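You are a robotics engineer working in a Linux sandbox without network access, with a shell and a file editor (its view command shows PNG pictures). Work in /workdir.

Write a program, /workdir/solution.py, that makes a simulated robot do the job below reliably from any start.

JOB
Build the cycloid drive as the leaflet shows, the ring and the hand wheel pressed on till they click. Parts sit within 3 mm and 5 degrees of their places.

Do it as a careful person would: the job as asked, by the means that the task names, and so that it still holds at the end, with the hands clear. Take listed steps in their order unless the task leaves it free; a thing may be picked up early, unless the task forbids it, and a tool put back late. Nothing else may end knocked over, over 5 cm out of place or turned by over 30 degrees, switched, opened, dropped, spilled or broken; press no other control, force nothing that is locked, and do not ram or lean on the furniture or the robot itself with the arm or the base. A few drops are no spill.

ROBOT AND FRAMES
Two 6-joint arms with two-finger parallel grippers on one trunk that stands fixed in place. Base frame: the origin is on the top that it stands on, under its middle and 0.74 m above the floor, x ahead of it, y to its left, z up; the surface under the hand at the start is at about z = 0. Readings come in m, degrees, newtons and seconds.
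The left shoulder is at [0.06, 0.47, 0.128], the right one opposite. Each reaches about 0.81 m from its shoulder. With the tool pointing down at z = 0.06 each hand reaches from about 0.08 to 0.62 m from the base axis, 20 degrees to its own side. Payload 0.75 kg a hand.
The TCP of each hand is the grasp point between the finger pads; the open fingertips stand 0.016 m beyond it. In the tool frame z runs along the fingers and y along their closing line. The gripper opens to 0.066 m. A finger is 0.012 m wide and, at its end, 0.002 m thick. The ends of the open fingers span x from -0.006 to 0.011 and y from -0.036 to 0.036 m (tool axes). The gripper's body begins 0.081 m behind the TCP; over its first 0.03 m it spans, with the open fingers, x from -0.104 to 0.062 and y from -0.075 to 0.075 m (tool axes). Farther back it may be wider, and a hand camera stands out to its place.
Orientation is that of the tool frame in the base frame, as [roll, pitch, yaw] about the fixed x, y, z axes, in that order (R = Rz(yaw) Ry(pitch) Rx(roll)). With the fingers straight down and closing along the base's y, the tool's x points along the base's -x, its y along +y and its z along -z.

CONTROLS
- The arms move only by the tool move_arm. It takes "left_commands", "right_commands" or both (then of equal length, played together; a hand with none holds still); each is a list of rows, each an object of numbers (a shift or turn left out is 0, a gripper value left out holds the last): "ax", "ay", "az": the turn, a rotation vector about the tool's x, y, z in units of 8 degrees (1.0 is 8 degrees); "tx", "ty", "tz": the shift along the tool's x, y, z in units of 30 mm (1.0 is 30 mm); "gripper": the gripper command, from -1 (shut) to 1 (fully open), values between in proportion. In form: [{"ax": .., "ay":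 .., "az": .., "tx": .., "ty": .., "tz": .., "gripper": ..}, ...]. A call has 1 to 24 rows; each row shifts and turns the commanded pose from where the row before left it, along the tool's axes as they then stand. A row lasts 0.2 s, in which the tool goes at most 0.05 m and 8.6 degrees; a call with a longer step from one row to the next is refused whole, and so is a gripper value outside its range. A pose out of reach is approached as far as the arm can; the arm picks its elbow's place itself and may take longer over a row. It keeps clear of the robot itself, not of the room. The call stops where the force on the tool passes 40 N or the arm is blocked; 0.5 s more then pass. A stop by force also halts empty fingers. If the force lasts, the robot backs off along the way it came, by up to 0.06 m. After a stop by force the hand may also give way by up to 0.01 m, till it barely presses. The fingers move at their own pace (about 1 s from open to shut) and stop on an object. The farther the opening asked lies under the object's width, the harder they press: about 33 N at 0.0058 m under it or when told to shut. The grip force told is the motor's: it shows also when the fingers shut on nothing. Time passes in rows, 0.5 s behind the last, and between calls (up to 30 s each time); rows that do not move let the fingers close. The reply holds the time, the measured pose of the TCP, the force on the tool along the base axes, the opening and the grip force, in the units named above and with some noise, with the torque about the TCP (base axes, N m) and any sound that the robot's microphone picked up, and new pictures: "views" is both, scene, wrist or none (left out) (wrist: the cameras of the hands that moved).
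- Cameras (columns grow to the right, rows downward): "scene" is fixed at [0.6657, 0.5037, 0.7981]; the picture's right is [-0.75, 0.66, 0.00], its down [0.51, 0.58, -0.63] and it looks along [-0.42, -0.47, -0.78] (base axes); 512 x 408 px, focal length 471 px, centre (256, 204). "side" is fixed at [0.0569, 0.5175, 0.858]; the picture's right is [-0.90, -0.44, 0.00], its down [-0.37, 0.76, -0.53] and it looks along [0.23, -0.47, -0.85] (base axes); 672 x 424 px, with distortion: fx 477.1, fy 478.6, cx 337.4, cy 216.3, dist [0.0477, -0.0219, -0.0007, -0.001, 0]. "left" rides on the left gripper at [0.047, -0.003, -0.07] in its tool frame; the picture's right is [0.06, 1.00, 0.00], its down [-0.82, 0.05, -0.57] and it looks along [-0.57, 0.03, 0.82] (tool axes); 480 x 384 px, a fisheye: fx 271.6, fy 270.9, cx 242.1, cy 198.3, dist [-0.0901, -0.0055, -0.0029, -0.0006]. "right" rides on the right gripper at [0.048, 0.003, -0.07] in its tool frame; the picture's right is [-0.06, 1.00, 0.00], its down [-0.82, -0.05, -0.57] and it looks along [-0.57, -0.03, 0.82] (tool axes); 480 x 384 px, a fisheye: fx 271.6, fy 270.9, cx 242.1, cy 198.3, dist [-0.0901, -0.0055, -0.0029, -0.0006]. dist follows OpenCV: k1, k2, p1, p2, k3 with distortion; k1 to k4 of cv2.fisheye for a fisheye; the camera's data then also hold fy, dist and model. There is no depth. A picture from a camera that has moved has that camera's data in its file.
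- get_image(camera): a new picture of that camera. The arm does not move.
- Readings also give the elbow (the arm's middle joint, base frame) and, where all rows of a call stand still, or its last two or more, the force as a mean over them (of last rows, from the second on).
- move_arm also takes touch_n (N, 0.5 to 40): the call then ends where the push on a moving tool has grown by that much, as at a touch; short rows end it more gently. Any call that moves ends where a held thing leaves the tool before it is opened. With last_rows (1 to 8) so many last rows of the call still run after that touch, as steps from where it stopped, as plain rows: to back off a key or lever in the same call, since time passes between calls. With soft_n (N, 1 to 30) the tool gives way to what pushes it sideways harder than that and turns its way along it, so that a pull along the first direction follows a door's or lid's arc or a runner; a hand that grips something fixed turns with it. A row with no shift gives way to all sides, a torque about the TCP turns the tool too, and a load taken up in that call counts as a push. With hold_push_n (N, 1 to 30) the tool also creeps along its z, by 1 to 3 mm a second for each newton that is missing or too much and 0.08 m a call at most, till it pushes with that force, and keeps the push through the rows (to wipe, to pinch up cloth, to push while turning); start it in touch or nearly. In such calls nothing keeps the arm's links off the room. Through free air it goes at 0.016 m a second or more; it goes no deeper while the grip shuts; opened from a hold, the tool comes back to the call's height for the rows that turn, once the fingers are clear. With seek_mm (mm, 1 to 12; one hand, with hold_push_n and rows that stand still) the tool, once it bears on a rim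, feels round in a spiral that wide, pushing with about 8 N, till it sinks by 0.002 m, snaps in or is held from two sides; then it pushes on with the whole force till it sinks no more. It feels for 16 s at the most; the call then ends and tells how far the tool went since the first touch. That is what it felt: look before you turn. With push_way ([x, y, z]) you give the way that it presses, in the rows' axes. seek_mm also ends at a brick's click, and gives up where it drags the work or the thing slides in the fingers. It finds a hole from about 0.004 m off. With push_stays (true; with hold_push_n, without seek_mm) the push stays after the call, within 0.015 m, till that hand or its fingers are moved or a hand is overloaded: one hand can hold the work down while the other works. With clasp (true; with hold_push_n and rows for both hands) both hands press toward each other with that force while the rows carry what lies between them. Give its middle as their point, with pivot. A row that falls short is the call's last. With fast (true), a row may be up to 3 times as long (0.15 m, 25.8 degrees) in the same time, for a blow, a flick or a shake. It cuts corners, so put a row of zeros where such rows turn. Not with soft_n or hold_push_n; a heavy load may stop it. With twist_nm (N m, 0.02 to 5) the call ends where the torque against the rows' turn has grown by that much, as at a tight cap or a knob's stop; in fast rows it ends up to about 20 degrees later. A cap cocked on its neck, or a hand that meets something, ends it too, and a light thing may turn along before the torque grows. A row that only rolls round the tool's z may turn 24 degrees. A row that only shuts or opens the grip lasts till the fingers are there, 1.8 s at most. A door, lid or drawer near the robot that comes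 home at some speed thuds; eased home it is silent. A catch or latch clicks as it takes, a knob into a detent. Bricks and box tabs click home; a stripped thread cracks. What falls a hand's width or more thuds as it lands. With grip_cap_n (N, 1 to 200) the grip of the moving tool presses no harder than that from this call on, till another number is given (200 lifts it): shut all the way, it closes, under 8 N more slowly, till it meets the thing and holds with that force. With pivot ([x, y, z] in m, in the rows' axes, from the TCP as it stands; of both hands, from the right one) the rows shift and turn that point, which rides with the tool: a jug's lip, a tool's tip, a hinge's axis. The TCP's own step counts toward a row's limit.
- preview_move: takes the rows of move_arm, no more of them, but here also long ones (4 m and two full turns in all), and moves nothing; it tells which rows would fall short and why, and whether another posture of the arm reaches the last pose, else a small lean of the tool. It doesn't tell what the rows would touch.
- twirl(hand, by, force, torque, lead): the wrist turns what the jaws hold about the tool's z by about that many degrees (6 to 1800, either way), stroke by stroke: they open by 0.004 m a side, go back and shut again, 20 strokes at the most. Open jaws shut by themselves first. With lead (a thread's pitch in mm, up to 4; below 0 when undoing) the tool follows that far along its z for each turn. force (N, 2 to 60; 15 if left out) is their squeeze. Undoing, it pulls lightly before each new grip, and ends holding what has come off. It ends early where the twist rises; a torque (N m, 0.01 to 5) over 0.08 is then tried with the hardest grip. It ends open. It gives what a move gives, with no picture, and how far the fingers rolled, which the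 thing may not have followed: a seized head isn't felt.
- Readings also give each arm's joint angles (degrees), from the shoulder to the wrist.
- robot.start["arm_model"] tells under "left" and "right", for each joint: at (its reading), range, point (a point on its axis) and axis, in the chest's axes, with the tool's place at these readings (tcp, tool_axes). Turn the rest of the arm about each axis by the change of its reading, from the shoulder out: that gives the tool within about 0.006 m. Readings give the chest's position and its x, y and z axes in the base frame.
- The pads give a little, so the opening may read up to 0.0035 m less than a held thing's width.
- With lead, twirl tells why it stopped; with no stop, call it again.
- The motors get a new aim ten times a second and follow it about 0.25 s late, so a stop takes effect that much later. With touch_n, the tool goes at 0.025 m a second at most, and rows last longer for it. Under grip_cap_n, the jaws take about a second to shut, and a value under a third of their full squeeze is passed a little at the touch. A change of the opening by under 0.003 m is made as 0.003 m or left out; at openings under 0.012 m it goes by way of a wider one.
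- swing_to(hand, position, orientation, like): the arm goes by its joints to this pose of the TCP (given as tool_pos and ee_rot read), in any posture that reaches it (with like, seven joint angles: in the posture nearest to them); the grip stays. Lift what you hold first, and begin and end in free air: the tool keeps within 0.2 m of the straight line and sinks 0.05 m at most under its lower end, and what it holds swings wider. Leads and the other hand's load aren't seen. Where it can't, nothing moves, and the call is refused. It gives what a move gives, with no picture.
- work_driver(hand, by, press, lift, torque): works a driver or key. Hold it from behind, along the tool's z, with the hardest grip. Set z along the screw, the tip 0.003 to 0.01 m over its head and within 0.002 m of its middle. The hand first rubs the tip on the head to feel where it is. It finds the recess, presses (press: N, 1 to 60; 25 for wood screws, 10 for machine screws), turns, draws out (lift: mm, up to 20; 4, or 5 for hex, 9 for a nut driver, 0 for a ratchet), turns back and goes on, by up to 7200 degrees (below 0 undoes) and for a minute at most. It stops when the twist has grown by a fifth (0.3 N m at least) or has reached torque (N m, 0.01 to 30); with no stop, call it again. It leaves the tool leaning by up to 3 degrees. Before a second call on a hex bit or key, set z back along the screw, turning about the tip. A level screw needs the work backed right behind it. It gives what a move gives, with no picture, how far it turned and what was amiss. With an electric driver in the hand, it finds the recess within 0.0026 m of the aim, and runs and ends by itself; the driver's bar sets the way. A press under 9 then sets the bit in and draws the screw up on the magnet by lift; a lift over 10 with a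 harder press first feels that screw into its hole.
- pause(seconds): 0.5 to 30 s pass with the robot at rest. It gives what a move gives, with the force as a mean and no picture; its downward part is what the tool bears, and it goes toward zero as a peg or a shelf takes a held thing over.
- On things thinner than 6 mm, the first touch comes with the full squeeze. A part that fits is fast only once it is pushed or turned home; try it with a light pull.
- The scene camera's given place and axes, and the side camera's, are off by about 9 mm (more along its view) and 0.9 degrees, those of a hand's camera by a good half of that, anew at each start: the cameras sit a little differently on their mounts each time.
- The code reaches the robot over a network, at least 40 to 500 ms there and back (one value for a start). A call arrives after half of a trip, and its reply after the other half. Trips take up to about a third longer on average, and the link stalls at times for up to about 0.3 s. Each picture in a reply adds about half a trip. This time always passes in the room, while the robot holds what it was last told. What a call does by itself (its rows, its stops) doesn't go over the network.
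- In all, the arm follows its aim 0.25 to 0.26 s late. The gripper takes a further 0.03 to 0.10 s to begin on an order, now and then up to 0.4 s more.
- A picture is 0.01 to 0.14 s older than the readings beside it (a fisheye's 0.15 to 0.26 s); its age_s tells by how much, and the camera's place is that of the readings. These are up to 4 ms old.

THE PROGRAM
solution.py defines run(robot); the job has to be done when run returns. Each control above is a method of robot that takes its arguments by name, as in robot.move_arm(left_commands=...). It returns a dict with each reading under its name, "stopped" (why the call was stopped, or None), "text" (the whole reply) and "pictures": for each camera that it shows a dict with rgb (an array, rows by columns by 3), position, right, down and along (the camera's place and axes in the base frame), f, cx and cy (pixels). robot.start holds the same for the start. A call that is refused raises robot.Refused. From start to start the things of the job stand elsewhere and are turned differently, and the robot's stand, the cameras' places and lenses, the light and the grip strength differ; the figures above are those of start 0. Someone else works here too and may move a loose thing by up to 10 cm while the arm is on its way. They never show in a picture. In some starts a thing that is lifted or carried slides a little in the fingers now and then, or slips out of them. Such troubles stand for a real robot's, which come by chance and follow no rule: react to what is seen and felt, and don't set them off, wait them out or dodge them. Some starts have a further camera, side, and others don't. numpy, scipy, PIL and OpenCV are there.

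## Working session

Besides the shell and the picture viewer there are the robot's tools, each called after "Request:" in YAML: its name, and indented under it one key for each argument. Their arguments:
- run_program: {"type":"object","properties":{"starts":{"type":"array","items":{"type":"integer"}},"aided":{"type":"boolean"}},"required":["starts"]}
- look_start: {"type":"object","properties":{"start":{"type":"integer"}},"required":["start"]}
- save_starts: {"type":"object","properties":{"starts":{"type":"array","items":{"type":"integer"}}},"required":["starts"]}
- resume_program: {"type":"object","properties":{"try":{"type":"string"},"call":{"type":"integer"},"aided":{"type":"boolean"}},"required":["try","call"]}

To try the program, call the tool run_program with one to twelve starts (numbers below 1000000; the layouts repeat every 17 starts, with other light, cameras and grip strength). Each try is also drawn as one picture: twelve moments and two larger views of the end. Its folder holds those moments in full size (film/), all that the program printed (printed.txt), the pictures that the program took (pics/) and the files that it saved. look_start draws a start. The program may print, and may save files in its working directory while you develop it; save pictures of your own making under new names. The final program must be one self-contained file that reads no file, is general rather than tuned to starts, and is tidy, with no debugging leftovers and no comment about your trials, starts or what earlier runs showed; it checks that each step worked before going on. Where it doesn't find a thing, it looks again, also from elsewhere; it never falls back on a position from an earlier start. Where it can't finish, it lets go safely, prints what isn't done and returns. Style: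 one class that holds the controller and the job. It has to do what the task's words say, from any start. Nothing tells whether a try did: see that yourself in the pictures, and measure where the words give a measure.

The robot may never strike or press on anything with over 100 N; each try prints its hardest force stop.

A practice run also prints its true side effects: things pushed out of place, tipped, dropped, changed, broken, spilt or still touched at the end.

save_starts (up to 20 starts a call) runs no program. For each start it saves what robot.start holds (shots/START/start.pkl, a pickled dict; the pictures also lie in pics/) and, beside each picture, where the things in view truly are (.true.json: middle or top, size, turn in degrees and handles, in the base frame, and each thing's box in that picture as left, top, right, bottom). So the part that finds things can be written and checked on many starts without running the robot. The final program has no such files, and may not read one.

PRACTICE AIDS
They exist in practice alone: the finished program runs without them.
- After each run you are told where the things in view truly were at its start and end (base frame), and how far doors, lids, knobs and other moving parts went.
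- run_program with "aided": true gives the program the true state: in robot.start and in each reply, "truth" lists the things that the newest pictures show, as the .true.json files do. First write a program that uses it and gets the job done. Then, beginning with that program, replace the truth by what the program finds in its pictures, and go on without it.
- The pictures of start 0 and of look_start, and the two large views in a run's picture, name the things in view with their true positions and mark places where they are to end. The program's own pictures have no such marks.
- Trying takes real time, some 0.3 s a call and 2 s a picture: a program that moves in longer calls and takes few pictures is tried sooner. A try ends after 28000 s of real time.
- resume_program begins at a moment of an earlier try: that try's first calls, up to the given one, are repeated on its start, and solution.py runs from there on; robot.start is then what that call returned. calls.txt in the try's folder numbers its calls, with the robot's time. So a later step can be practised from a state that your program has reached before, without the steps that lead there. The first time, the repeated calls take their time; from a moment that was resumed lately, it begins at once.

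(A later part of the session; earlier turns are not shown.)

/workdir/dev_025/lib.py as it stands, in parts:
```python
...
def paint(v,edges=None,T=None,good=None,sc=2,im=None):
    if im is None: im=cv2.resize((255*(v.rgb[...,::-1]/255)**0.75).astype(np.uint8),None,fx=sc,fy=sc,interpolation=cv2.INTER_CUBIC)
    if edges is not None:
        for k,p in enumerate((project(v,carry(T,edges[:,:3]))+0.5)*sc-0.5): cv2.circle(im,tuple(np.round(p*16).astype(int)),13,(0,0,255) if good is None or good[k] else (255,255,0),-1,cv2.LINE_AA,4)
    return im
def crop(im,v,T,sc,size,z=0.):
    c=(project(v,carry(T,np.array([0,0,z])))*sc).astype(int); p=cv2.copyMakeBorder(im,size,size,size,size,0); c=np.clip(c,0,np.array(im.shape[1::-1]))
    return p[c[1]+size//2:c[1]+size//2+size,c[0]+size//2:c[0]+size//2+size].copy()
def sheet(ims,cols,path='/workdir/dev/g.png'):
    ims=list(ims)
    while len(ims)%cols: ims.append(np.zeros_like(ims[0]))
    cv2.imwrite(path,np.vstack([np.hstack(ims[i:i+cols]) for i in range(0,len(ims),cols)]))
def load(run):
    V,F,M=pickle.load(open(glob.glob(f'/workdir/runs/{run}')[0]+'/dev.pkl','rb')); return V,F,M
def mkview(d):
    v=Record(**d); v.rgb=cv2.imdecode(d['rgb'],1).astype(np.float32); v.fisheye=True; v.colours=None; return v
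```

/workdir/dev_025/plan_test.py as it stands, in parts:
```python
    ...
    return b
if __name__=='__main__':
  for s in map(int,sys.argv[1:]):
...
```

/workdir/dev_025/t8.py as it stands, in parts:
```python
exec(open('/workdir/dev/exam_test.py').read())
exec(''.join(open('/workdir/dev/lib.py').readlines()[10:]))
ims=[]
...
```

```bash
cd /workdir; ls runs | tail -8; grep -h WIG runs/032_start147/log.txt | cut -c1-200 | head -60; cat dev/p3_class.py | sed -n 1,330p
```

```text
031_start150
031_start155
031_start205
031_start207
032_start147
032_start150
032_start155
032_start207
[754 1373s] WIG {'tag': 's', 'a': 0, 'view': 183, 'fit': 212, 'ok': True, 'ys': (2, 1, 1), 'roll': 179.8, 'F': [-1.4, -1.0, -1.0]}
[757 1378s] WIG {'tag': 's', 'a': 0, 'view': 184, 'fit': 213, 'ok': True, 'ys': (2, 1, 1), 'roll': -89.92, 'F': [-1.1, -0.8, -1.3]}
[760 1384s] WIG {'tag': 's', 'a': 0, 'view': 185, 'fit': 214, 'ok': True, 'ys': (2, 1, 1), 'roll': 0.13, 'F': [-0.6, -1.5, -0.9]}
[763 1390s] WIG {'tag': 's', 'a': 0, 'view': 186, 'fit': 215, 'ok': True, 'ys': (2, 1, 1), 'roll': 89.95, 'F': [-0.2, -1.0, -0.8]}
[772 1404s] WIG {'tag': 'w0', 'a': 0, 'view': 188, 'fit': 217, 'ok': True, 'ys': (2, 1, 1), 'roll': -45.26, 'F': [0.4, -0.1, 0.4]}
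[774 1408s] WIG {'tag': 'w0', 'a': 30, 'view': 189, 'fit': 218, 'ok': True, 'ys': (33, 2, -2), 'roll': -14.88, 'F': [-0.2, -1.5, 0.6]}
[776 1412s] WIG {'tag': 'w0', 'a': -30, 'view': 190, 'fit': 219, 'ok': True, 'ys': (-28, -2, 1), 'roll': -75.29, 'F': [-0.7, -1.1, 0.8]}
[778 1416s] WIG {'tag': 'w0', 'a': 0, 'view': 191, 'fit': 220, 'ok': True, 'ys': (2, 5, 2), 'roll': -45.23, 'F': [1.5, 1.5, -0.7]}
[785 1429s] WIG {'tag': 'w0s', 'a': 0, 'view': 192, 'fit': 221, 'ok': True, 'ys': (2, 5, 2), 'roll': 179.89, 'F': [-1.0, -0.6, -1.0]}
[788 1435s] WIG {'tag': 'w0s', 'a': 0, 'view': 193, 'fit': 222, 'ok': True, 'ys': (2, 5, 2), 'roll': -89.73, 'F': [-0.5, -0.4, -0.7]}
[791 1441s] WIG {'tag': 'w0s', 'a': 0, 'view': 194, 'fit': 223, 'ok': True, 'ys': (2, 5, 2), 'roll': 0.07, 'F': [-1.2, -0.3, -0.9]}
[794 1447s] WIG {'tag': 'w0s', 'a': 0, 'view': 195, 'fit': 224, 'ok': True, 'ys': (2, 5, 2), 'roll': 90.1, 'F': [-0.7, -0.6, 0.1]}
[802 1460s] WIG {'tag': 'w1', 'a': 0, 'view': 197, 'fit': 226, 'ok': True, 'ys': (2, 5, 2), 'roll': -44.91, 'F': [1.2, 2.0, 1.0]}
[804 1463s] WIG {'tag': 'w1', 'a': -30, 'view': 198, 'fit': 227, 'ok': True, 'ys': (-28, -2, 1), 'roll': -74.95, 'F': [1.9, 1.3, 0.9]}
[806 1467s] WIG {'tag': 'w1', 'a': -60, 'view': 199, 'fit': 228, 'ok': True, 'ys': (-58, 2, 6), 'roll': -105.15, 'F': [0.7, 0.2, -1.1]}
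[808 1472s] WIG {'tag': 'w1', 'a': 60, 'view': 200, 'fit': 229, 'ok': True, 'ys': (62, -4, -6), 'roll': 15.4, 'F': [-0.7, -0.2, -1.3]}
[810 1477s] WIG {'tag': 'w1', 'a': 0, 'view': 201, 'fit': 230, 'ok': True, 'ys': (2, -8, -5), 'roll': -45.12, 'F': [0.2, -0.3, 0.8]}
[817 1490s] WIG {'tag': 'w1s', 'a': 0, 'view': 202, 'fit': 231, 'ok': True, 'ys': (2, -8, -5), 'roll': 179.86, 'F': [-0.4, -0.6, -0.3]}
[820 1496s] WIG {'tag': 'w1s', 'a': 0, 'view': 203, 'fit': 232, 'ok': True, 'ys': (2, -8, -5), 'roll': -90.18, 'F': [-1.2, 0.2, -0.3]}
[823 1502s] WIG {'tag': 'w1s', 'a': 0, 'view': 204, 'fit': 233, 'ok': True, 'ys': (2, -8, -5), 'roll': 0.06, 'F': [-0.7, -1.5, -1.1]}
[826 1508s] WIG {'tag': 'w1s', 'a': 0, 'view': 205, 'fit': 234, 'ok': True, 'ys': (2, -8, -5), 'roll': 90.1, 'F': [-1.2, -0.1, -0.3]}
[835 1522s] WIG {'tag': 'w2', 'a': 0, 'view': 207, 'fit': 236, 'ok': True, 'ys': (2, -7, -5), 'roll': -45.09, 'F': [-0.4, -1.2, 1.0]}
[837 1525s] WIG {'tag': 'w2', 'a': -25, 'view': 208, 'fit': 237, 'ok': True, 'ys': (-23, -5, -2), 'roll': -69.96, 'F': [-0.9, -0.6, -0.6]}
[839 1528s] WIG {'tag': 'w2', 'a': 0, 'view': 209, 'fit': 238, 'ok': True, 'ys': (2, 2, -1), 'roll': -45.05, 'F': [-0.1, -1.7, 0.2]}
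[846 1542s] WIG {'tag': 'w2s', 'a': 0, 'view': 210, 'fit': 239, 'ok': True, 'ys': (2, 2, -1), 'roll': 179.92, 'F': [-1.3, -0.6, -0.5]}
[849 1548s] WIG {'tag': 'w2s', 'a': 0, 'view': 211, 'fit': 240, 'ok': True, 'ys': (2, 2, -1), 'roll': -89.72, 'F': [-1.3, -1.4, -1.0]}
[852 1554s] WIG {'tag': 'w2s', 'a': 0, 'view': 212, 'fit': 241, 'ok': True, 'ys': (2, 2, -1), 'roll': -0.01, 'F': [-0.1, 0.2, -1.0]}
[855 1560s] WIG {'tag': 'w2s', 'a': 0, 'view': 213, 'fit': 242, 'ok': True, 'ys': (2, 2, -1), 'roll': 89.89, 'F': [-0.1, -0.4, 0.2]}
[863 1573s] WIG {'tag': 'w3', 'a': 0, 'view': 215, 'fit': 244, 'ok': True, 'ys': (2, 2, -1), 'roll': -45.0, 'F': [-0.6, -1.7, 0.4]}
[865 1576s] WIG {'tag': 'w3', 'a': 25, 'view': 216, 'fit': 245, 'ok': True, 'ys': (27, 2, -1), 'roll': -20.06, 'F': [-1.0, -2.0, 0.0]}
[867 1579s] WIG {'tag': 'w3', 'a': 0, 'view': 217, 'fit': 246, 'ok': True, 'ys': (2, -4, -1), 'roll': -45.13, 'F': [-1.6, -0.9, -0.1]}
[874 1592s] WIG {'tag': 'w3s', 'a': 0, 'view': 218, 'fit': 247, 'ok': True, 'ys': (3, -4, -1), 'roll': 179.77, 'F': [-0.7, -1.1, -1.2]}
[877 1598s] WIG {'tag': 'w3s', 'a': 0, 'view': 219, 'fit': 248, 'ok': True, 'ys': (3, -4, -1), 'roll': -89.86, 'F': [-0.8, -0.2, -0.7]}
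[880 1604s] WIG {'tag': 'w3s', 'a': 0, 'view': 220, 'fit': 249, 'ok': True, 'ys': (3, -4, -1), 'roll': -0.01, 'F': [-1.2, -0.9, 0.1]}
[883 1610s] WIG {'tag': 'w3s', 'a': 0, 'view': 221, 'fit': 250, 'ok': True, 'ys': (3, -4, -1), 'roll': 89.85, 'F': [-0.6, -0.5, -1.0]}
[891 1623s] WIG {'tag': 'w4', 'a': 0, 'view': 223, 'fit': 252, 'ok': True, 'ys': (3, -4, -1), 'roll': -44.92, 'F': [0.9, 0.5, 0.6]}
[893 1626s] WIG {'tag': 'w4', 'a': -15, 'view': 224, 'fit': 253, 'ok': True, 'ys': (-12, -5, -2), 'roll': -59.98, 'F': [-0.4, 0.2, 0.3]}
[895 1629s] WIG {'tag': 'w4', 'a': 0, 'view': 225, 'fit': 254, 'ok': True, 'ys': (3, 2, -2), 'roll': -44.86, 'F': [1.0, 0.8, -0.5]}
[902 1642s] WIG {'tag': 'w4s', 'a': 0, 'view': 226, 'fit': 255, 'ok': True, 'ys': (3, 2, -2), 'roll': 179.76, 'F': [-0.7, -0.1, -1.1]}
[905 1648s] WIG {'tag': 'w4s', 'a': 0, 'view': 227, 'fit': 256, 'ok': True, 'ys': (3, 2, -2), 'roll': -90.0, 'F': [-2.3, -0.2, -1.5]}
[908 1654s] WIG {'tag': 'w4s', 'a': 0, 'view': 228, 'fit': 257, 'ok': True, 'ys': (3, 2, -2), 'roll': 0.13, 'F': [-0.1, 0.1, 0.0]}
[911 1660s] WIG {'tag': 'w4s', 'a': 0, 'view': 229, 'fit': 258, 'ok': True, 'ys': (3, 2, -2), 'roll': 90.16, 'F': [-0.6, -1.6, -0.5]}
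[919 1673s] WIG {'tag': 'w5', 'a': 0, 'view': 231, 'fit': 260, 'ok': True, 'ys': (3, 2, -2), 'roll': -45.08, 'F': [0.3, 0.0, -0.3]}
[921 1676s] WIG {'tag': 'w5', 'a': 15, 'view': 232, 'fit': 261, 'ok': True, 'ys': (18, 3, -1), 'roll': -30.17, 'F': [-1.5, -0.2, 0.0]}
[923 1680s] WIG {'tag': 'w5', 'a': 0, 'view': 233, 'fit': 262, 'ok': True, 'ys': (3, -4, -1), 'roll': -45.15, 'F': [-1.4, -0.7, 0.9]}
[930 1693s] WIG {'tag': 'w5s', 'a': 0, 'view': 234, 'fit': 263, 'ok': True, 'ys': (3, -4, -1), 'roll': -179.96, 'F': [0.2, -0.5, -1.1]}
[933 1699s] WIG {'tag': 'w5s', 'a': 0, 'view': 235, 'fit': 264, 'ok': True, 'ys': (3, -4, -1), 'roll': -89.75, 'F': [-1.7, -1.1, -0.9]}
[936 1705s] WIG {'tag': 'w5s', 'a': 0, 'view': 236, 'fit': 265, 'ok': True, 'ys': (3, -4, -1), 'roll': -0.1, 'F': [-0.7, -1.0, -0.5]}
[939 1711s] WIG {'tag': 'w5s', 'a': 0, 'view': 237, 'fit': 266, 'ok': True, 'ys': (3, -4, -1), 'roll': 89.73, 'F': [-0.8, -0.4, -0.3]}


class Trouble(Exception):
    """A step did not work out; the text says how."""


class CycloidBuilder:
    """The controller of both arms and the job."""

    def __init__(self, robot):
        self.robot = robot
        self.arms = []
        for i, hand in enumerate(HANDS):
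            start = read_pose(robot.start, hand)
            self.arms.append(Record(
                name=hand, terms=slice(i * ARM_TERMS, (i + 1) * ARM_TERMS), command=start, held=None, parked=False,
                mount=inv(start) @ view_of(robot.start['pictures'][hand]).T, calibrated=False, anchored=False,
                lead=np.zeros((6, 2)), lead_doubt=np.array([np.diag([b / 4, b / 4]) ** 2 for b in DEAD_BAND])))
        self.clicked = False    # whether the part that is being put in has clicked
        self.note(robot.start)
        # The unknowns of the calibration: both arms' terms, then x, y and yaw of each mark.
        self.first_guess = np.zeros(2 * ARM_TERMS)
        self.first_doubt = np.tile(ARM_DOUBT, 2)
        self.terms = self.first_guess.copy()
        self.doubt = np.diag(self.first_doubt ** 2)
        self.sightings = []
        self.leaflet = None
        self.base = None
        self.loose = []         # parts on the table
        self.rests = []         # the stands from which parts were taken
        self.built = []         # parts on the base, with their poses in its frame
        self.flops = []         # the arms and leans of the last tries to take a part, if they failed
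        self.surveys = 0
        self.ready = self.base_lost = self.upset = False

    # ------------------------------------------------------------ calibration

    def tool(self, arm, q=None):
        """The true pose of the tool at these joint readings."""
        q = arm.q if q is None else q
        return chain(arm.name, q + misreading(arm.name, q) @ self.terms[arm.terms][:12])[0]

    def mount(self, arm):
        return arm.mount @ twist(self.terms[arm.terms][12:])

    def aim(self, arm, T):
        """The joint readings at which the tool truly has this pose."""
        q = joints_for(arm.name, T)
        return q - misreading(arm.name, q - self.terms[arm.terms][:6]) @ self.terms[arm.terms][:12]

    def new_mark(self, T, height, level_doubt, yaw_doubt):
        """Adds a thing that stands still near T to the unknowns."""
        mark = Record(terms=slice(len(self.terms), len(self.terms) + 3), height=height)
        place, doubt = [T[0, 3], T[1, 3], yaw_of(T)], np.array([level_doubt, level_doubt, yaw_doubt])
        self.terms, self.first_guess = np.r_[self.terms, place], np.r_[self.first_guess, place]
        self.first_doubt = np.r_[self.first_doubt, doubt]
        self.doubt = np.pad(self.doubt, (0, 3))
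        self.doubt[mark.terms, mark.terms] = np.diag(doubt ** 2)
        return mark

    def expect(self, arm, q, mark):
        """Pose of a mark (None: the tool) in the camera's frame, and how it depends on the unknowns."""
        errors = misreading(arm.name, q)
        q = q + errors @ self.terms[arm.terms][:12]
        tool = chain(arm.name, q)[0]
        camera = tool @ self.mount(arm)
        T = tool if mark is None else flat(*self.terms[mark.terms], mark.height)
        J = np.zeros((6, len(self.terms)))
        own, axes = J[:, arm.terms], camera[:3, :3]
        own[:3, 12:15], own[3:, 15:] = -axes, -axes
        own[:3, 15:] = -np.cross(axes.T, T[:3, 3] - camera[:3, 3]).T
        if mark is not None:
            own[:, :12] = -joint_effects(arm.name, q, T[:3, 3]) @ errors
            J[[0, 1, 5], mark.terms] = np.eye(3)
        return inv(camera) @ T, np.kron(np.eye(2), T[:3, :3].T) @ J

    def learn(self, view, mark, fit, rounds=1, unturned=False):
        """Adds a fit to the sightings; if unturned, without what it says about the thing's yaw."""
        doubt = spread(0.1, 0.1, 0.08, 0.08) if mark is None else UNMODELLED + unturned * spread(0.5, 2, 1, 1000)
        self.sightings.append((view.arm, view.q, mark, sighting(fit, doubt)))
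        if unturned:
            self.sightings[-1][3].T = fit.T @ flat(yaw=self.terms[mark.terms][2] - yaw_of(view.T @ fit.T))
            self.sightings[-1][3].rest *= 0
        self.solve(rounds)
        self.place_view(view)

    def solve(self, rounds):
        """Solves for all unknowns from all sightings, giving little weight to those that disagree."""
        for _ in range(rounds):
            rows, misses = [], []
            for arm, q, mark, seen in self.sightings:
                T, J = self.expect(arm, q, mark)
                miss = seen.root @ untwist(inv(seen.T) @ T) + seen.rest
                weight = 1 / np.sqrt(1 + miss @ miss / 20) if seen.settled else 1
                rows.append(weight * seen.root @ J)
                misses.append(weight * miss)
                seen.settled = True
            J, stiffness = np.vstack(rows), 1 / self.first_doubt ** 2
            self.doubt = np.linalg.inv(J.T @ J + np.diag(stiffness))
            self.terms -= self.doubt @ (J.T @ np.concatenate(misses) + stiffness * (self.terms - self.first_guess))

    def place_view(self, view):
        view.mount = self.mount(view.arm)
        view.T = self.tool(view.arm, view.q) @ view.mount
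        return view

    def calibrate_mount(self, arm):
        """Finds where the camera sits on the hand from the outline of the open fingers."""
        view = self.look(arm)
        edges, guess = finger_edges(view.gap), inv(view.mount)
        shifts = lattice(*[np.arange(-13.5, 14, 1.5) * MM] * 3)
        guess = guess @ pose(shifts[edge_scores(view, edges, guess, shifts, 2.5).argmax()])
        fit = fit_pose(view, lambda T: edges, guess, spread(5, 5, 0.6, 0.6), (10, 6, 4, 3, 2, 2))
        if fit is None or fit.share < 0.6:
            raise Trouble(f'the {arm.name} camera does not show its fingers clearly')
        self.learn(view, None, fit, rounds=3)

    def calibrate(self, arm):
        """Looks at the base from many sides, which shows how the arm's joints are misread."""
        tours = zip(np.linspace(-150, 150, 9), (0, 18, -18) * 3, (0.19, 0.16, 0.22) * 3)
        good = 0
        for roll, side, distance in sorted(tours, key=lambda tour: tour[0] * -np.sign(arm.q[5] + 1e-9)):
            viewpoint = self.viewpoint(arm, self.base.T[:3, 3], distance, roll * DEG, side * DEG)
            if viewpoint.cost < np.inf:
                self.travel(arm, viewpoint.T, FULL_GAP)
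                good += self.see_base(self.look(arm))
        if good < 4:
            raise Trouble(f'the {arm.name} camera hardly sees the base')
        arm.calibrated = True

    # ------------------------------------------------------------ moving

    def note(self, reply):
        for arm in self.arms:
            arm.q = joints_for(arm.name, read_pose(reply, arm.name))
            arm.gap, arm.joints = reply[arm.name + '_finger_gap'], reply[arm.name + '_joint angles']
        heard = ''.join(line for line in reply.get('text', '').split('\n') if line.startswith('heard'))
        self.clicked |= 'snap' in heard or 'click' in heard

    def send(self, arm, rows, **options):
        try:
            reply = self.robot.move_arm(**{arm.name + '_commands': rows}, **options)
        except self.robot.Refused as refusal:
            raise Trouble(f'a move was refused: {refusal}')
        self.note(reply)
        if reply['stopped']:
            self.lose_track(arm)
        return reply

    def lose_track(self, arm):
        """After the robot has moved its own aim, counts it from where the arm stands."""
        arm.command, arm.anchored = chain(arm.name, arm.q)[0], False

    def anchor(self, arm):
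        """Gives the robot its aim outright, in free air: rows only shift it, and their errors add up."""
        T = chain(arm.name, arm.q + friction(arm.name, arm.q)[:, 0])[0]
        turn = Rotation.from_matrix(T[:3, :3]).as_euler('xyz', degrees=True)
        try:
            reply = self.robot.swing_to(hand=arm.name, position=T[:3, 3].tolist(), orientation=turn.tolist(),
                                        like=list(arm.joints))
        except self.robot.Refused:
            return
        self.note(reply)
        arm.command, arm.anchored = T, not reply['stopped']

    def drive(self, arm, goals, speed=0.04, gap=None, free=True):
        """Moves through joint goals. The command leads each joint by its friction, then eases off so
        that nothing creeps. What the joints miss in free air corrects the lead."""
        path, ways = [arm.q], []
        for goal in goals:
            poses = [chain(arm.name, q)[0] for q in np.linspace(path[-1], goal, 5)]
            steps = np.array([untwist(inv(A) @ B) for A, B in zip(poses, poses[1:])]).reshape(4, 2, 3)
            count = int((4 * np.linalg.norm(steps, axis=2) / [speed, 7.5 * DEG]).max()) + 1
            shares = np.arange(1, count + 1) / count
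            shares = np.r_[shares[:-1], 1 - 0.3 / count, 1] if count > 2 else shares
            change = goal - path[-1]
            path += list(path[-1] + shares[:, None] * change)
            ways += [np.sign(change) * (abs(change) > 0.04 * DEG)] * len(shares)
        bias, band = np.array([friction(arm.name, q) + arm.lead for q in path[1:]]).transpose(2, 0, 1)
        commands = path[1:] + bias + ways * band
        commands[:-1] += (np.diff(path, axis=0)[:-1] / 0.2 * LAG).clip(-DEG, DEG)
        commands = list(commands)
        commands += [commands[-1], commands[-1], path[-1] + bias[-1]]
        rows = []
        for q in commands:
            start, end = arm.command, chain(arm.name, q)[0]
            step = untwist(inv(start) @ end)
            count = int(max(np.linalg.norm(step[:3]) / 0.048, np.linalg.norm(step[3:]) / (8.4 * DEG))) + 1
            poses = [start @ twist(step * i / count) for i in range(count + 1)]
            rows += [row_between(A, B) for A, B in zip(poses, poses[1:])]
            arm.command = end
        if gap is not None:
            rows[0]['gripper'] = min(2 * gap / FULL_GAP - 1, 1.)
        for i in range(0, len(rows), 24):
            reply = self.send(arm, rows[i:i + 24])
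            if reply['stopped']:
                raise Trouble(f'the {arm.name} arm was stopped: {reply["stopped"]}')
        if free and arm.anchored:
            self.adapt_lead(arm, ways[-1], path[-1] - arm.q, np.linalg.norm(path[-1] - path[0]))

    def adapt_lead(self, arm, ways, misses, travelled):
        for lead, doubt, way, miss, usual in zip(arm.lead, arm.lead_doubt, ways, misses, DEAD_BAND):
            doubt += np.eye(2) * (usual * (0.02 + 0.15 * min(travelled, 1))) ** 2
            if way:
                gain = doubt @ [1, way] / ([1, way] @ doubt @ [1, way] + (DEG * (0.14 + min(travelled, 0.3))) ** 2)
                lead[:] = (lead + gain * miss).clip(-0.6 * usual, 0.6 * usual)
                doubt -= np.outer(gain, [1, way] @ doubt)

    def nearest(self, arm, T, point, height=0.):
        """Joints that bring a point of the tool to its place at pose T, and what it misses now. The heavy
        joints can't make small steps well: where it will do they stay, and the wrist makes up for them."""
        goal = self.aim(arm, T)
        effects = joint_effects(arm.name, joints_for(arm.name, T), carry(T, point))
        miss = effects @ (goal - arm.q)
        for staying in ([0, 1, 2], [0, 2], [0]):
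            change = np.zeros(6)
            change[staying] = (arm.q - goal)[staying]
            change[3:] = -np.linalg.solve(effects[[0, 1, 5], 3:], (effects @ change)[[0, 1, 5]])
            left = effects @ change
            if abs(left[2]) < max(0.8 * height, 0.5 * MM) and np.linalg.norm(left[3:]) < 0.6 * DEG:
                return goal + change, miss
        return goal, miss

    def settle(self, arm, T, point=TIP, level=0.5 * MM, height=1.2 * MM, tries=12):
        """Brings a point of the tool to its place at pose T. Each try lands a little off, by chance,
        so the longer it takes, the less closely it has to land."""
        for slack in 1 + 0.13 * np.arange(tries):
            goal, miss = self.nearest(arm, T, point, height)
            if max(np.hypot(*miss[:2]) / level, abs(miss[2]) / height, np.linalg.norm(miss[3:]) / DEG) < slack:
                return
            self.drive(arm, [goal], speed=0.015)

    def grip(self, arm, gap, force=200):
        self.send(arm, [{'gripper': min(2 * gap / FULL_GAP - 1, 1.)}], grip_cap_n=force)

    def summit(self):
        """The height of what is built so far."""
        return max([PIN_TOP * MM] + [top_of(part.kind, part.seat) for part in self.built])

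    def assembly(self):
        """The kinds and poses of the base and its parts, from the bottom up."""
        return [(BASE, self.base.T)] + [(part.kind, self.base.T @ part.seat) for part in self.built]

    def on_base(self, place):
        return (abs(carry(inv(self.base.T), [*place, 0])[:2]) < 0.062).all()

    def clearance(self, arm, T, gap, spared=()):
        """The least room round the hand and its load at this pose, less a margin for the bulky part."""
        fine = finger_points(gap)
        if arm.held:
            rim = np.c_[round_of(10, arm.held.kind.radius * MM), np.zeros(10)]
            fine = np.vstack([fine, carry(arm.held.in_hand, rim)])
        waist, lean = joints_for(arm.name, T)[:2]
        elbow = SHOULDER[arm.name] + about_z(waist) @ about_y(lean)[:, 2] * UPPER_ARM[2]
        points = np.vstack([elbow, carry(T, HAND_BULK), carry(T, fine)])
        margin = np.r_[np.full(1 + len(HAND_BULK), 0.012), np.zeros(len(fine))]
        room = np.minimum(np.where(margin > 0, points[:, 2], 1.), ASIDE - abs(points[:, 1]))
        room = np.minimum(room, (np.linalg.norm(points[:, None] - POST[:, :3], axis=2) - POST[:, 3]).min(1))
        if self.leaflet is not None:
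            distances = behind_leaflet(carry(inv(self.leaflet), points))
            room = np.min([room, distances.max(1) - 0.004, -distances[:, 1]], 0)
        posts = [(*SHOULDER[hand][:2], 0.068, 0.18) for hand in HANDS]
        posts += [(*thing.T[:2, 3], thing.kind.radius * MM, top_of(thing.kind, thing.T))
                  for thing in self.loose if not any(thing is other for other in spared)]
        if self.base is not None:
            outside = (abs(carry(inv(self.base.T), points)[:, :2]) - 0.062).max(1)
            off_base = np.minimum(np.maximum(outside, points[:, 2] - PLATE * MM), np.maximum(
                np.linalg.norm(points[:, :2] - self.base.T[:2, 3], axis=1) - 0.055, points[:, 2] - self.summit()))
            working = any(self.base is other for other in spared)
            room = np.minimum(room, np.where(working & (margin == 0), 1., off_base))
        posts = np.array(posts)
        beside = np.linalg.norm(points[:, None, :2] - posts[:, :2], axis=2) - posts[:, 2]
        return (np.minimum(room, np.maximum(beside, points[:, 2:] - posts[:, 3]).min(1)) - margin).min()

    def strain(self, arm, T, gap, spared=(), least=0.001):
        """What a pose costs: infinite if it is out of reach or hits something, else the less the roomier."""
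        stretch = np.linalg.norm(wrist_of(arm.name, T))
        if stretch > REACH:
            return np.inf
        q = self.aim(arm, T)
        slack = np.minimum(q - JOINT_LOW, JOINT_HIGH - q).min()
        room = self.clearance(arm, T, gap, spared) - least if slack > 0 else 0
        if room <= 0:
            return np.inf
        return (3 * ramp(stretch, REACH - 0.035, REACH) ** 2 + 2 * ramp(-slack, -12 * DEG, 0)
                + 6 * ramp(-room, -0.015, 0) ** 2 + ramp(-room, -0.04, 0))

    def aloft(self, arm, q, height, radius):
        """The joints with the tool at least that high and drawn in to that distance from the shoulder."""
        T = self.tool(arm, q)
        T[2, 3] = max(T[2, 3], height)
        wrist = wrist_of(arm.name, T)
        radius = min(radius, np.sqrt(max((REACH - 0.005) ** 2 - wrist[2] ** 2, 0.04)))
        T[:2, 3] -= wrist[:2] * max(0, 1 - radius / np.hypot(*wrist[:2]))
        return self.aim(arm, T)

    def travel(self, arm, T, gap=None):
        """Takes the hand through free air to a pose, with the other arm out of the way."""
        for other in self.arms:
            if other is not arm:
                self.park(other)
        arm.parked = False
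        self.fly(arm, self.aim(arm, T), gap)

    def fly(self, arm, goal, gap=None):
        def room(q):
            return self.clearance(arm, self.tool(arm, q), max(arm.gap, gap or 0))

        enough = min(room(arm.q), room(goal), 0.02 if arm.calibrated else 0.04) - 0.003
        routes = [[goal]] + [[self.aloft(arm, q, height, radius) for q in (arm.q, goal)] + [goal]
                             for radius, height in product((1, 0.4, 0.3), (0.12, 0.2, 0.3))]
        rooms = []
        for route in routes:
            rooms.append(min(room(q) for a, b in zip([arm.q] + route, route) for q in np.linspace(a, b, 14)))
            if rooms[-1] >= enough:
                break
        self.drive(arm, routes[int(np.argmax(rooms))], 0.022 if arm.held else 0.04, gap)
        self.anchor(arm)

    def station(self, arm, bearing, radius, height, lean):
        """A pose high over the table, at a bearing from straight ahead toward the other arm."""
        yaw = bearing * (1 if arm.name == 'right' else -1)
        return flat(*SHOULDER[arm.name][:2], yaw) @ pose((radius, 0, height), (0, -lean, 0)) @ DOWN

    def park(self, arm):
        if not arm.parked:
            self.fly(arm, self.aim(arm, self.station(arm, 0, 0.24, 0.22, 0)))
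            arm.parked = True

    def viewpoint(self, arm, target, distance, roll, side=0.):
```

```bash
cd /workdir; sed -n 330,530p dev/p3_class.py; cat > dev/t19.py <<'E'
exec(open('/workdir/dev/lib.py').read())
import ast
def wigs(run):
    return [ast.literal_eval(l.split('WIG ')[1]) for l in open(f'/workdir/runs/{run}/log.txt') if ' WIG ' in l]
if __name__=='__main__':
    run=sys.argv[1]; V,F,M=load(run); ims=[]
    for w in wigs(run):
        if w['tag'] in sys.argv[2:]:
            v=mkview(V[w['view']]); T=F[w['fit']]['T']
            im=crop(paint(v,sc=2),v,T,2,480,0.02); cv2.putText(im,f"{w['tag']} {w['a']} {w['ys']}",(5,20),0,0.6,(0,0,255),2); ims.append(im)
    sheet(ims,4)
E
python3 dev/t19.py 032_start147 s w0
```

```text
    def viewpoint(self, arm, target, distance, roll, side=0.):
        """A safe pose with about this roll of the hand, from which the camera has the target in plain sight."""
        to_target = target - SHOULDER[arm.name]
        sight = self.mount(arm)[:3, 3] + distance * np.array([-0.26, 0, 0.966])
        best = Record(cost=np.inf, arm=arm)
        for lean, turn in product(np.arange(-10, 51, 10) * DEG, (0, -20 * DEG, 20 * DEG)):
            T = (pose(target, (0, 0, np.arctan2(to_target[1], to_target[0]))) @ pose(turn=(side, -lean, 0))
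                 @ DOWN @ flat(yaw=roll + turn) @ pose(-sight))
            cost = self.strain(arm, T, FULL_GAP, least=0.01 if arm.calibrated else 0.025) + 2 * (abs(lean) + abs(turn))
            if cost < best.cost:
                best.cost, best.T = cost, T
        return best

    # ------------------------------------------------------------ seeing

    def look(self, arm):
        reply = self.send(arm, [{'tx': 0.}], views='wrist')
        view = view_of(reply['pictures'][arm.name])
        view.hand, view.arm, view.q, view.gap = arm.name, arm, arm.q, arm.gap
        return self.place_view(view)

    def look_round(self, target, distance):
        """Gives views of a place from three sides, one by one, with whichever arm is better placed."""
        for roll, side in ((0, 0), (110, 15), (-110, -15)):
            options = [self.viewpoint(arm, target, distance, roll * DEG, side * DEG) for arm in self.arms]
            best = min(options, key=lambda option: option.cost + 2 * option.arm.parked)
            if best.cost < np.inf:
                self.travel(best.arm, best.T, FULL_GAP)
                yield self.look(best.arm)

    def outline(self, view, thing):
        """The outline of a thing in a view, less what the base, its parts and the part in the hand hide."""
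        shape, others = thing.kind.shape, []
        if thing is self.base:
            shape = shape + SHAFT_END * any(part.kind is CAM for part in self.built)
            others = [(part.kind.shape, part.seat, True) for part in self.built]
        elif thing.place != 'table':
            shape, base = whole(thing.kind) if thing.place == 'fallen' else shape, inv(view.T) @ self.base.T
            others = [(part.kind.shape, base @ part.seat, False) for part in self.built if part is not thing]
            others.append((BASE.shape, base, False))
        if view.arm.held and view.arm.held is not thing:
            others.append((view.arm.held.kind.shape, inv(view.mount) @ view.arm.held.in_hand, False))
        return outline_in(view, shape, others)

    def measure(self, view, thing, least=0.55):
        """Refines the pose of a thing that stands where its mark has it. Tells whether it was there."""
        if thing.place == 'fallen':
            return self.follow([view], thing, spread(1.5, 1.5, 3, 3), 6) > 0.45
        guess, J = self.expect(view.arm, view.q, thing.mark)
        doubt = J @ self.doubt @ J.T + UNMODELLED
        unsure = np.sqrt(np.trace(doubt[:3, :3]) + doubt[5, 5] * (thing.kind.radius * MM) ** 2)
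        span = np.clip(2 * unsure * view.f[0] / np.linalg.norm(guess[:3, 3]), 4, 16)
        fit = fit_pose(view, self.outline(view, thing), guess, doubt, np.geomspace(span, 2, 5))
        return self.accept(view, thing, fit, thing.mark, least)

    def accept(self, view, thing, fit, mark, least=0.55):
        if fit is None or fit.share < least:
            return False
        self.learn(view, mark, fit, rounds=1 if view.arm.calibrated else 4)
        thing.mark, thing.T = mark, turned_like(view.T @ fit.T, thing.T, thing.kind.period)
        return True

    def follow(self, views, thing, doubt, span):
        """Refines the pose of a fallen part, view by view. Gives the mean share of its edges found."""
        shares = []
        for view in views:
            fit = fit_pose(view, self.outline(view, thing), inv(view.T) @ thing.T, doubt, np.geomspace(span, 2, 4))
            shares.append(fit.share if fit else 0.4)
            if shares[-1] > 0.4:
                thing.T = view.T @ fit.T
                doubt = np.linalg.inv(np.linalg.inv(doubt) + fit.root.T @ fit.root) + spread(0.7, 0.7, 1, 1)
        return np.mean(shares)

    def recognise(self, view, thing, x, y):
        """The best fit of a thing near a place, however it is turned."""
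        kind, outline = thing.kind, self.outline(view, thing)
        period = TURN / 4 if kind is BASE else kind.period
        count = int(period * kind.radius / 4.5) + 1
        guess = inv(view.T) @ flat(x, y, yaw_of(thing.T), thing.foot)
        found = search(view, outline, guess, 12 * MM, (np.arange(count) - count // 2) * period / count)
        found = found[:8 if kind.name == 'cam' else 1]
        if kind is BASE:
            found = [T @ flat(yaw=i * period) for T in found for i in range(4)]
        doubt = spread(4, 1.5, 0.4, 20 if period else 0.1) if view.arm.calibrated else spread(8, 12, 4, 8)
        span = max(4, (3 if view.arm.calibrated else 7) * MM * view.f[0] / np.linalg.norm(guess[:3, 3]))
        fits = [fit_pose(view, outline, T, doubt, np.geomspace(span, 2, 6)) for T in found]
        return max(filter(None, fits), key=lambda fit: fit.share, default=None)

    def candidates(self, view, kind, area, known=()):
        """The loose parts of a kind that a view shows within an area, or where known ones were, best first."""
        places = [row for row in spots([view], kind, area, self.leaflet)[:8] if row[0] > 0.5]
        found = []
        for score, x, y, foot in [(*row, kind.lies * MM) for row in places] + [(1, *t.T[:2, 3], t.foot) for t in known]:
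            if self.on_base((x, y)):
                continue
            thing = Record(kind=kind, place='table', T=flat(x, y), foot=foot)
            fit = self.recognise(view, thing, x, y)
            if fit and fit.share > 0.55:
                thing.T = view.T @ fit.T
                thing.foot = kind.lies * MM * (thing.T[2, 3] > kind.lies * MM / 2)
                found.append(Record(thing=thing, view=view, fit=fit, score=score * fit.share))
        found.sort(key=lambda seen: -seen.fit.share)
        return [seen for i, seen in enumerate(found)
                if all(apart(seen.thing.T, other.thing.T) > 0.014 for other in found[:i])]

    def restock(self, view, kind, near):
        """Updates the loose parts of a kind round a place from a view. Gives those that it shows."""
        shown = []
        close = [thing for thing in self.loose if thing.kind is kind and apart(thing.T, near) < 0.014]
        for seen in self.candidates(view, kind, near[:2, 3] + [[-0.13], [0.13]], close):
            known = [thing for thing in self.loose if thing.kind is kind and apart(thing.T, seen.thing.T) < 0.014]
            thing = known[0] if known else seen.thing
            if seen.fit.share > (0.6 if known else 0.7):
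                thing.foot = seen.thing.foot
                self.accept(view, thing, seen.fit, self.new_mark(seen.thing.T, thing.foot, 0.05, 0.3))
                self.loose += [] if known else [thing]
                shown.append(thing)
        return shown

    def see_base(self, view, anew=False):
        """Updates the base's pose from a view. Anew: it may have shifted since it was last seen."""
        base = self.base
        if anew:
            base.mark = self.new_mark(base.T, 0., 3 * MM, 2 * DEG)
        if self.measure(view, base):
            return True
        for _, x, y in base_spots(view, base.T[:2, 3] + [[-0.13], [0.13]], self.leaflet)[:2]:
            fit = self.recognise(view, base, x, y)
            if fit and fit.share > 0.65:
                return self.accept(view, base, fit, self.new_mark(view.T @ fit.T, 0., 0.05, 0.3))
        return bool(self.built) and self.measure(view, base, 0.45)      # parts on it make its pins hard to see

    def survey(self, arm):
        """Pictures of the arm's half of the table from high up; each time with the hand turned another way."""
        roll = flat(yaw=(0, 50, -50)[self.surveys // 2 % 3] * DEG)
        self.surveys += 1
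        views = []
        for bearing, radius, lean in STATIONS:
            T = self.station(arm, bearing * DEG, radius, 0.25, lean * DEG)
            self.travel(arm, T @ roll if self.strain(arm, T @ roll, FULL_GAP, least=0.02) < np.inf else T, FULL_GAP)
            views.append(self.look(arm))
        return views

    def find_base(self, views):
        if self.base is None:
            self.base = Record(kind=BASE, place='table', T=flat(1, 0), foot=0.)
        found = [(*row, view) for view in views for row in base_spots(view, TABLE, self.leaflet)[:2]]
        found.sort(key=lambda row: -row[0])
        fits = [(self.recognise(view, self.base, x, y), view) for _, x, y, view in found[:5]]
        fits = sorted((entry for entry in fits if entry[0]), key=lambda entry: -entry[0].good.sum() * entry[0].share)
        for fit, view in fits:
            if self.accept(view, self.base, fit, self.new_mark(view.T @ fit.T, 0., 0.1, 0.3)):
                return
        raise Trouble('the base is not in sight')

    def regain_base(self):
        """Looks for the base round its last place, then all over the table."""
        if not any(self.see_base(view, anew=True) for view in self.look_round(self.base.T[:3, 3], 0.26)):
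            self.find_base([view for arm in self.arms for view in self.survey(arm)])
        self.base_lost = False

    def take_stock(self, views):
        """Lists the loose parts that the views show. Those seen by both arms tie the arms' frames together."""
        self.loose = []
        for kind in PARTS:
            groups = []
            for seen in (seen for view in views for seen in self.candidates(self.place_view(view), kind, TABLE)):
                group = next((group for group in groups if apart(group[0].thing.T, seen.thing.T) < 0.02), None)
                groups.append([seen]) if group is None else group.append(seen)
            groups.sort(key=lambda group: -sum(seen.score ** 3 for seen in group))
            for group in groups[:len(self.seats(kind))]:
                group.sort(key=lambda seen: seen.score)
                thing = group[-1].thing
                mark = self.new_mark(thing.T, thing.foot, 0.05, 0.3)
                for seen in group:
                    if seen.score > 0.7:
                        self.learn(seen.view, mark, seen.fit, rounds=0, unturned=True)
                thing.mark = mark
                self.loose.append(thing)
        self.solve(2)
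        for thing in self.loose + [self.base]:
            thing.T = flat(*self.terms[thing.mark.terms], thing.foot)

    def get_ready(self):
        for arm in self.arms:
            self.anchor(arm)
            self.calibrate_mount(arm)
        views = [view for arm in self.arms for view in self.survey(arm)]
        self.leaflet = find_leaflet(views)
        self.find_base(views)
        for arm in self.arms[::-1]:
            self.calibrate(arm)
        self.leaflet = find_leaflet([self.place_view(view) for view in views])
        self.take_stock(views)
        self.ready = True
```

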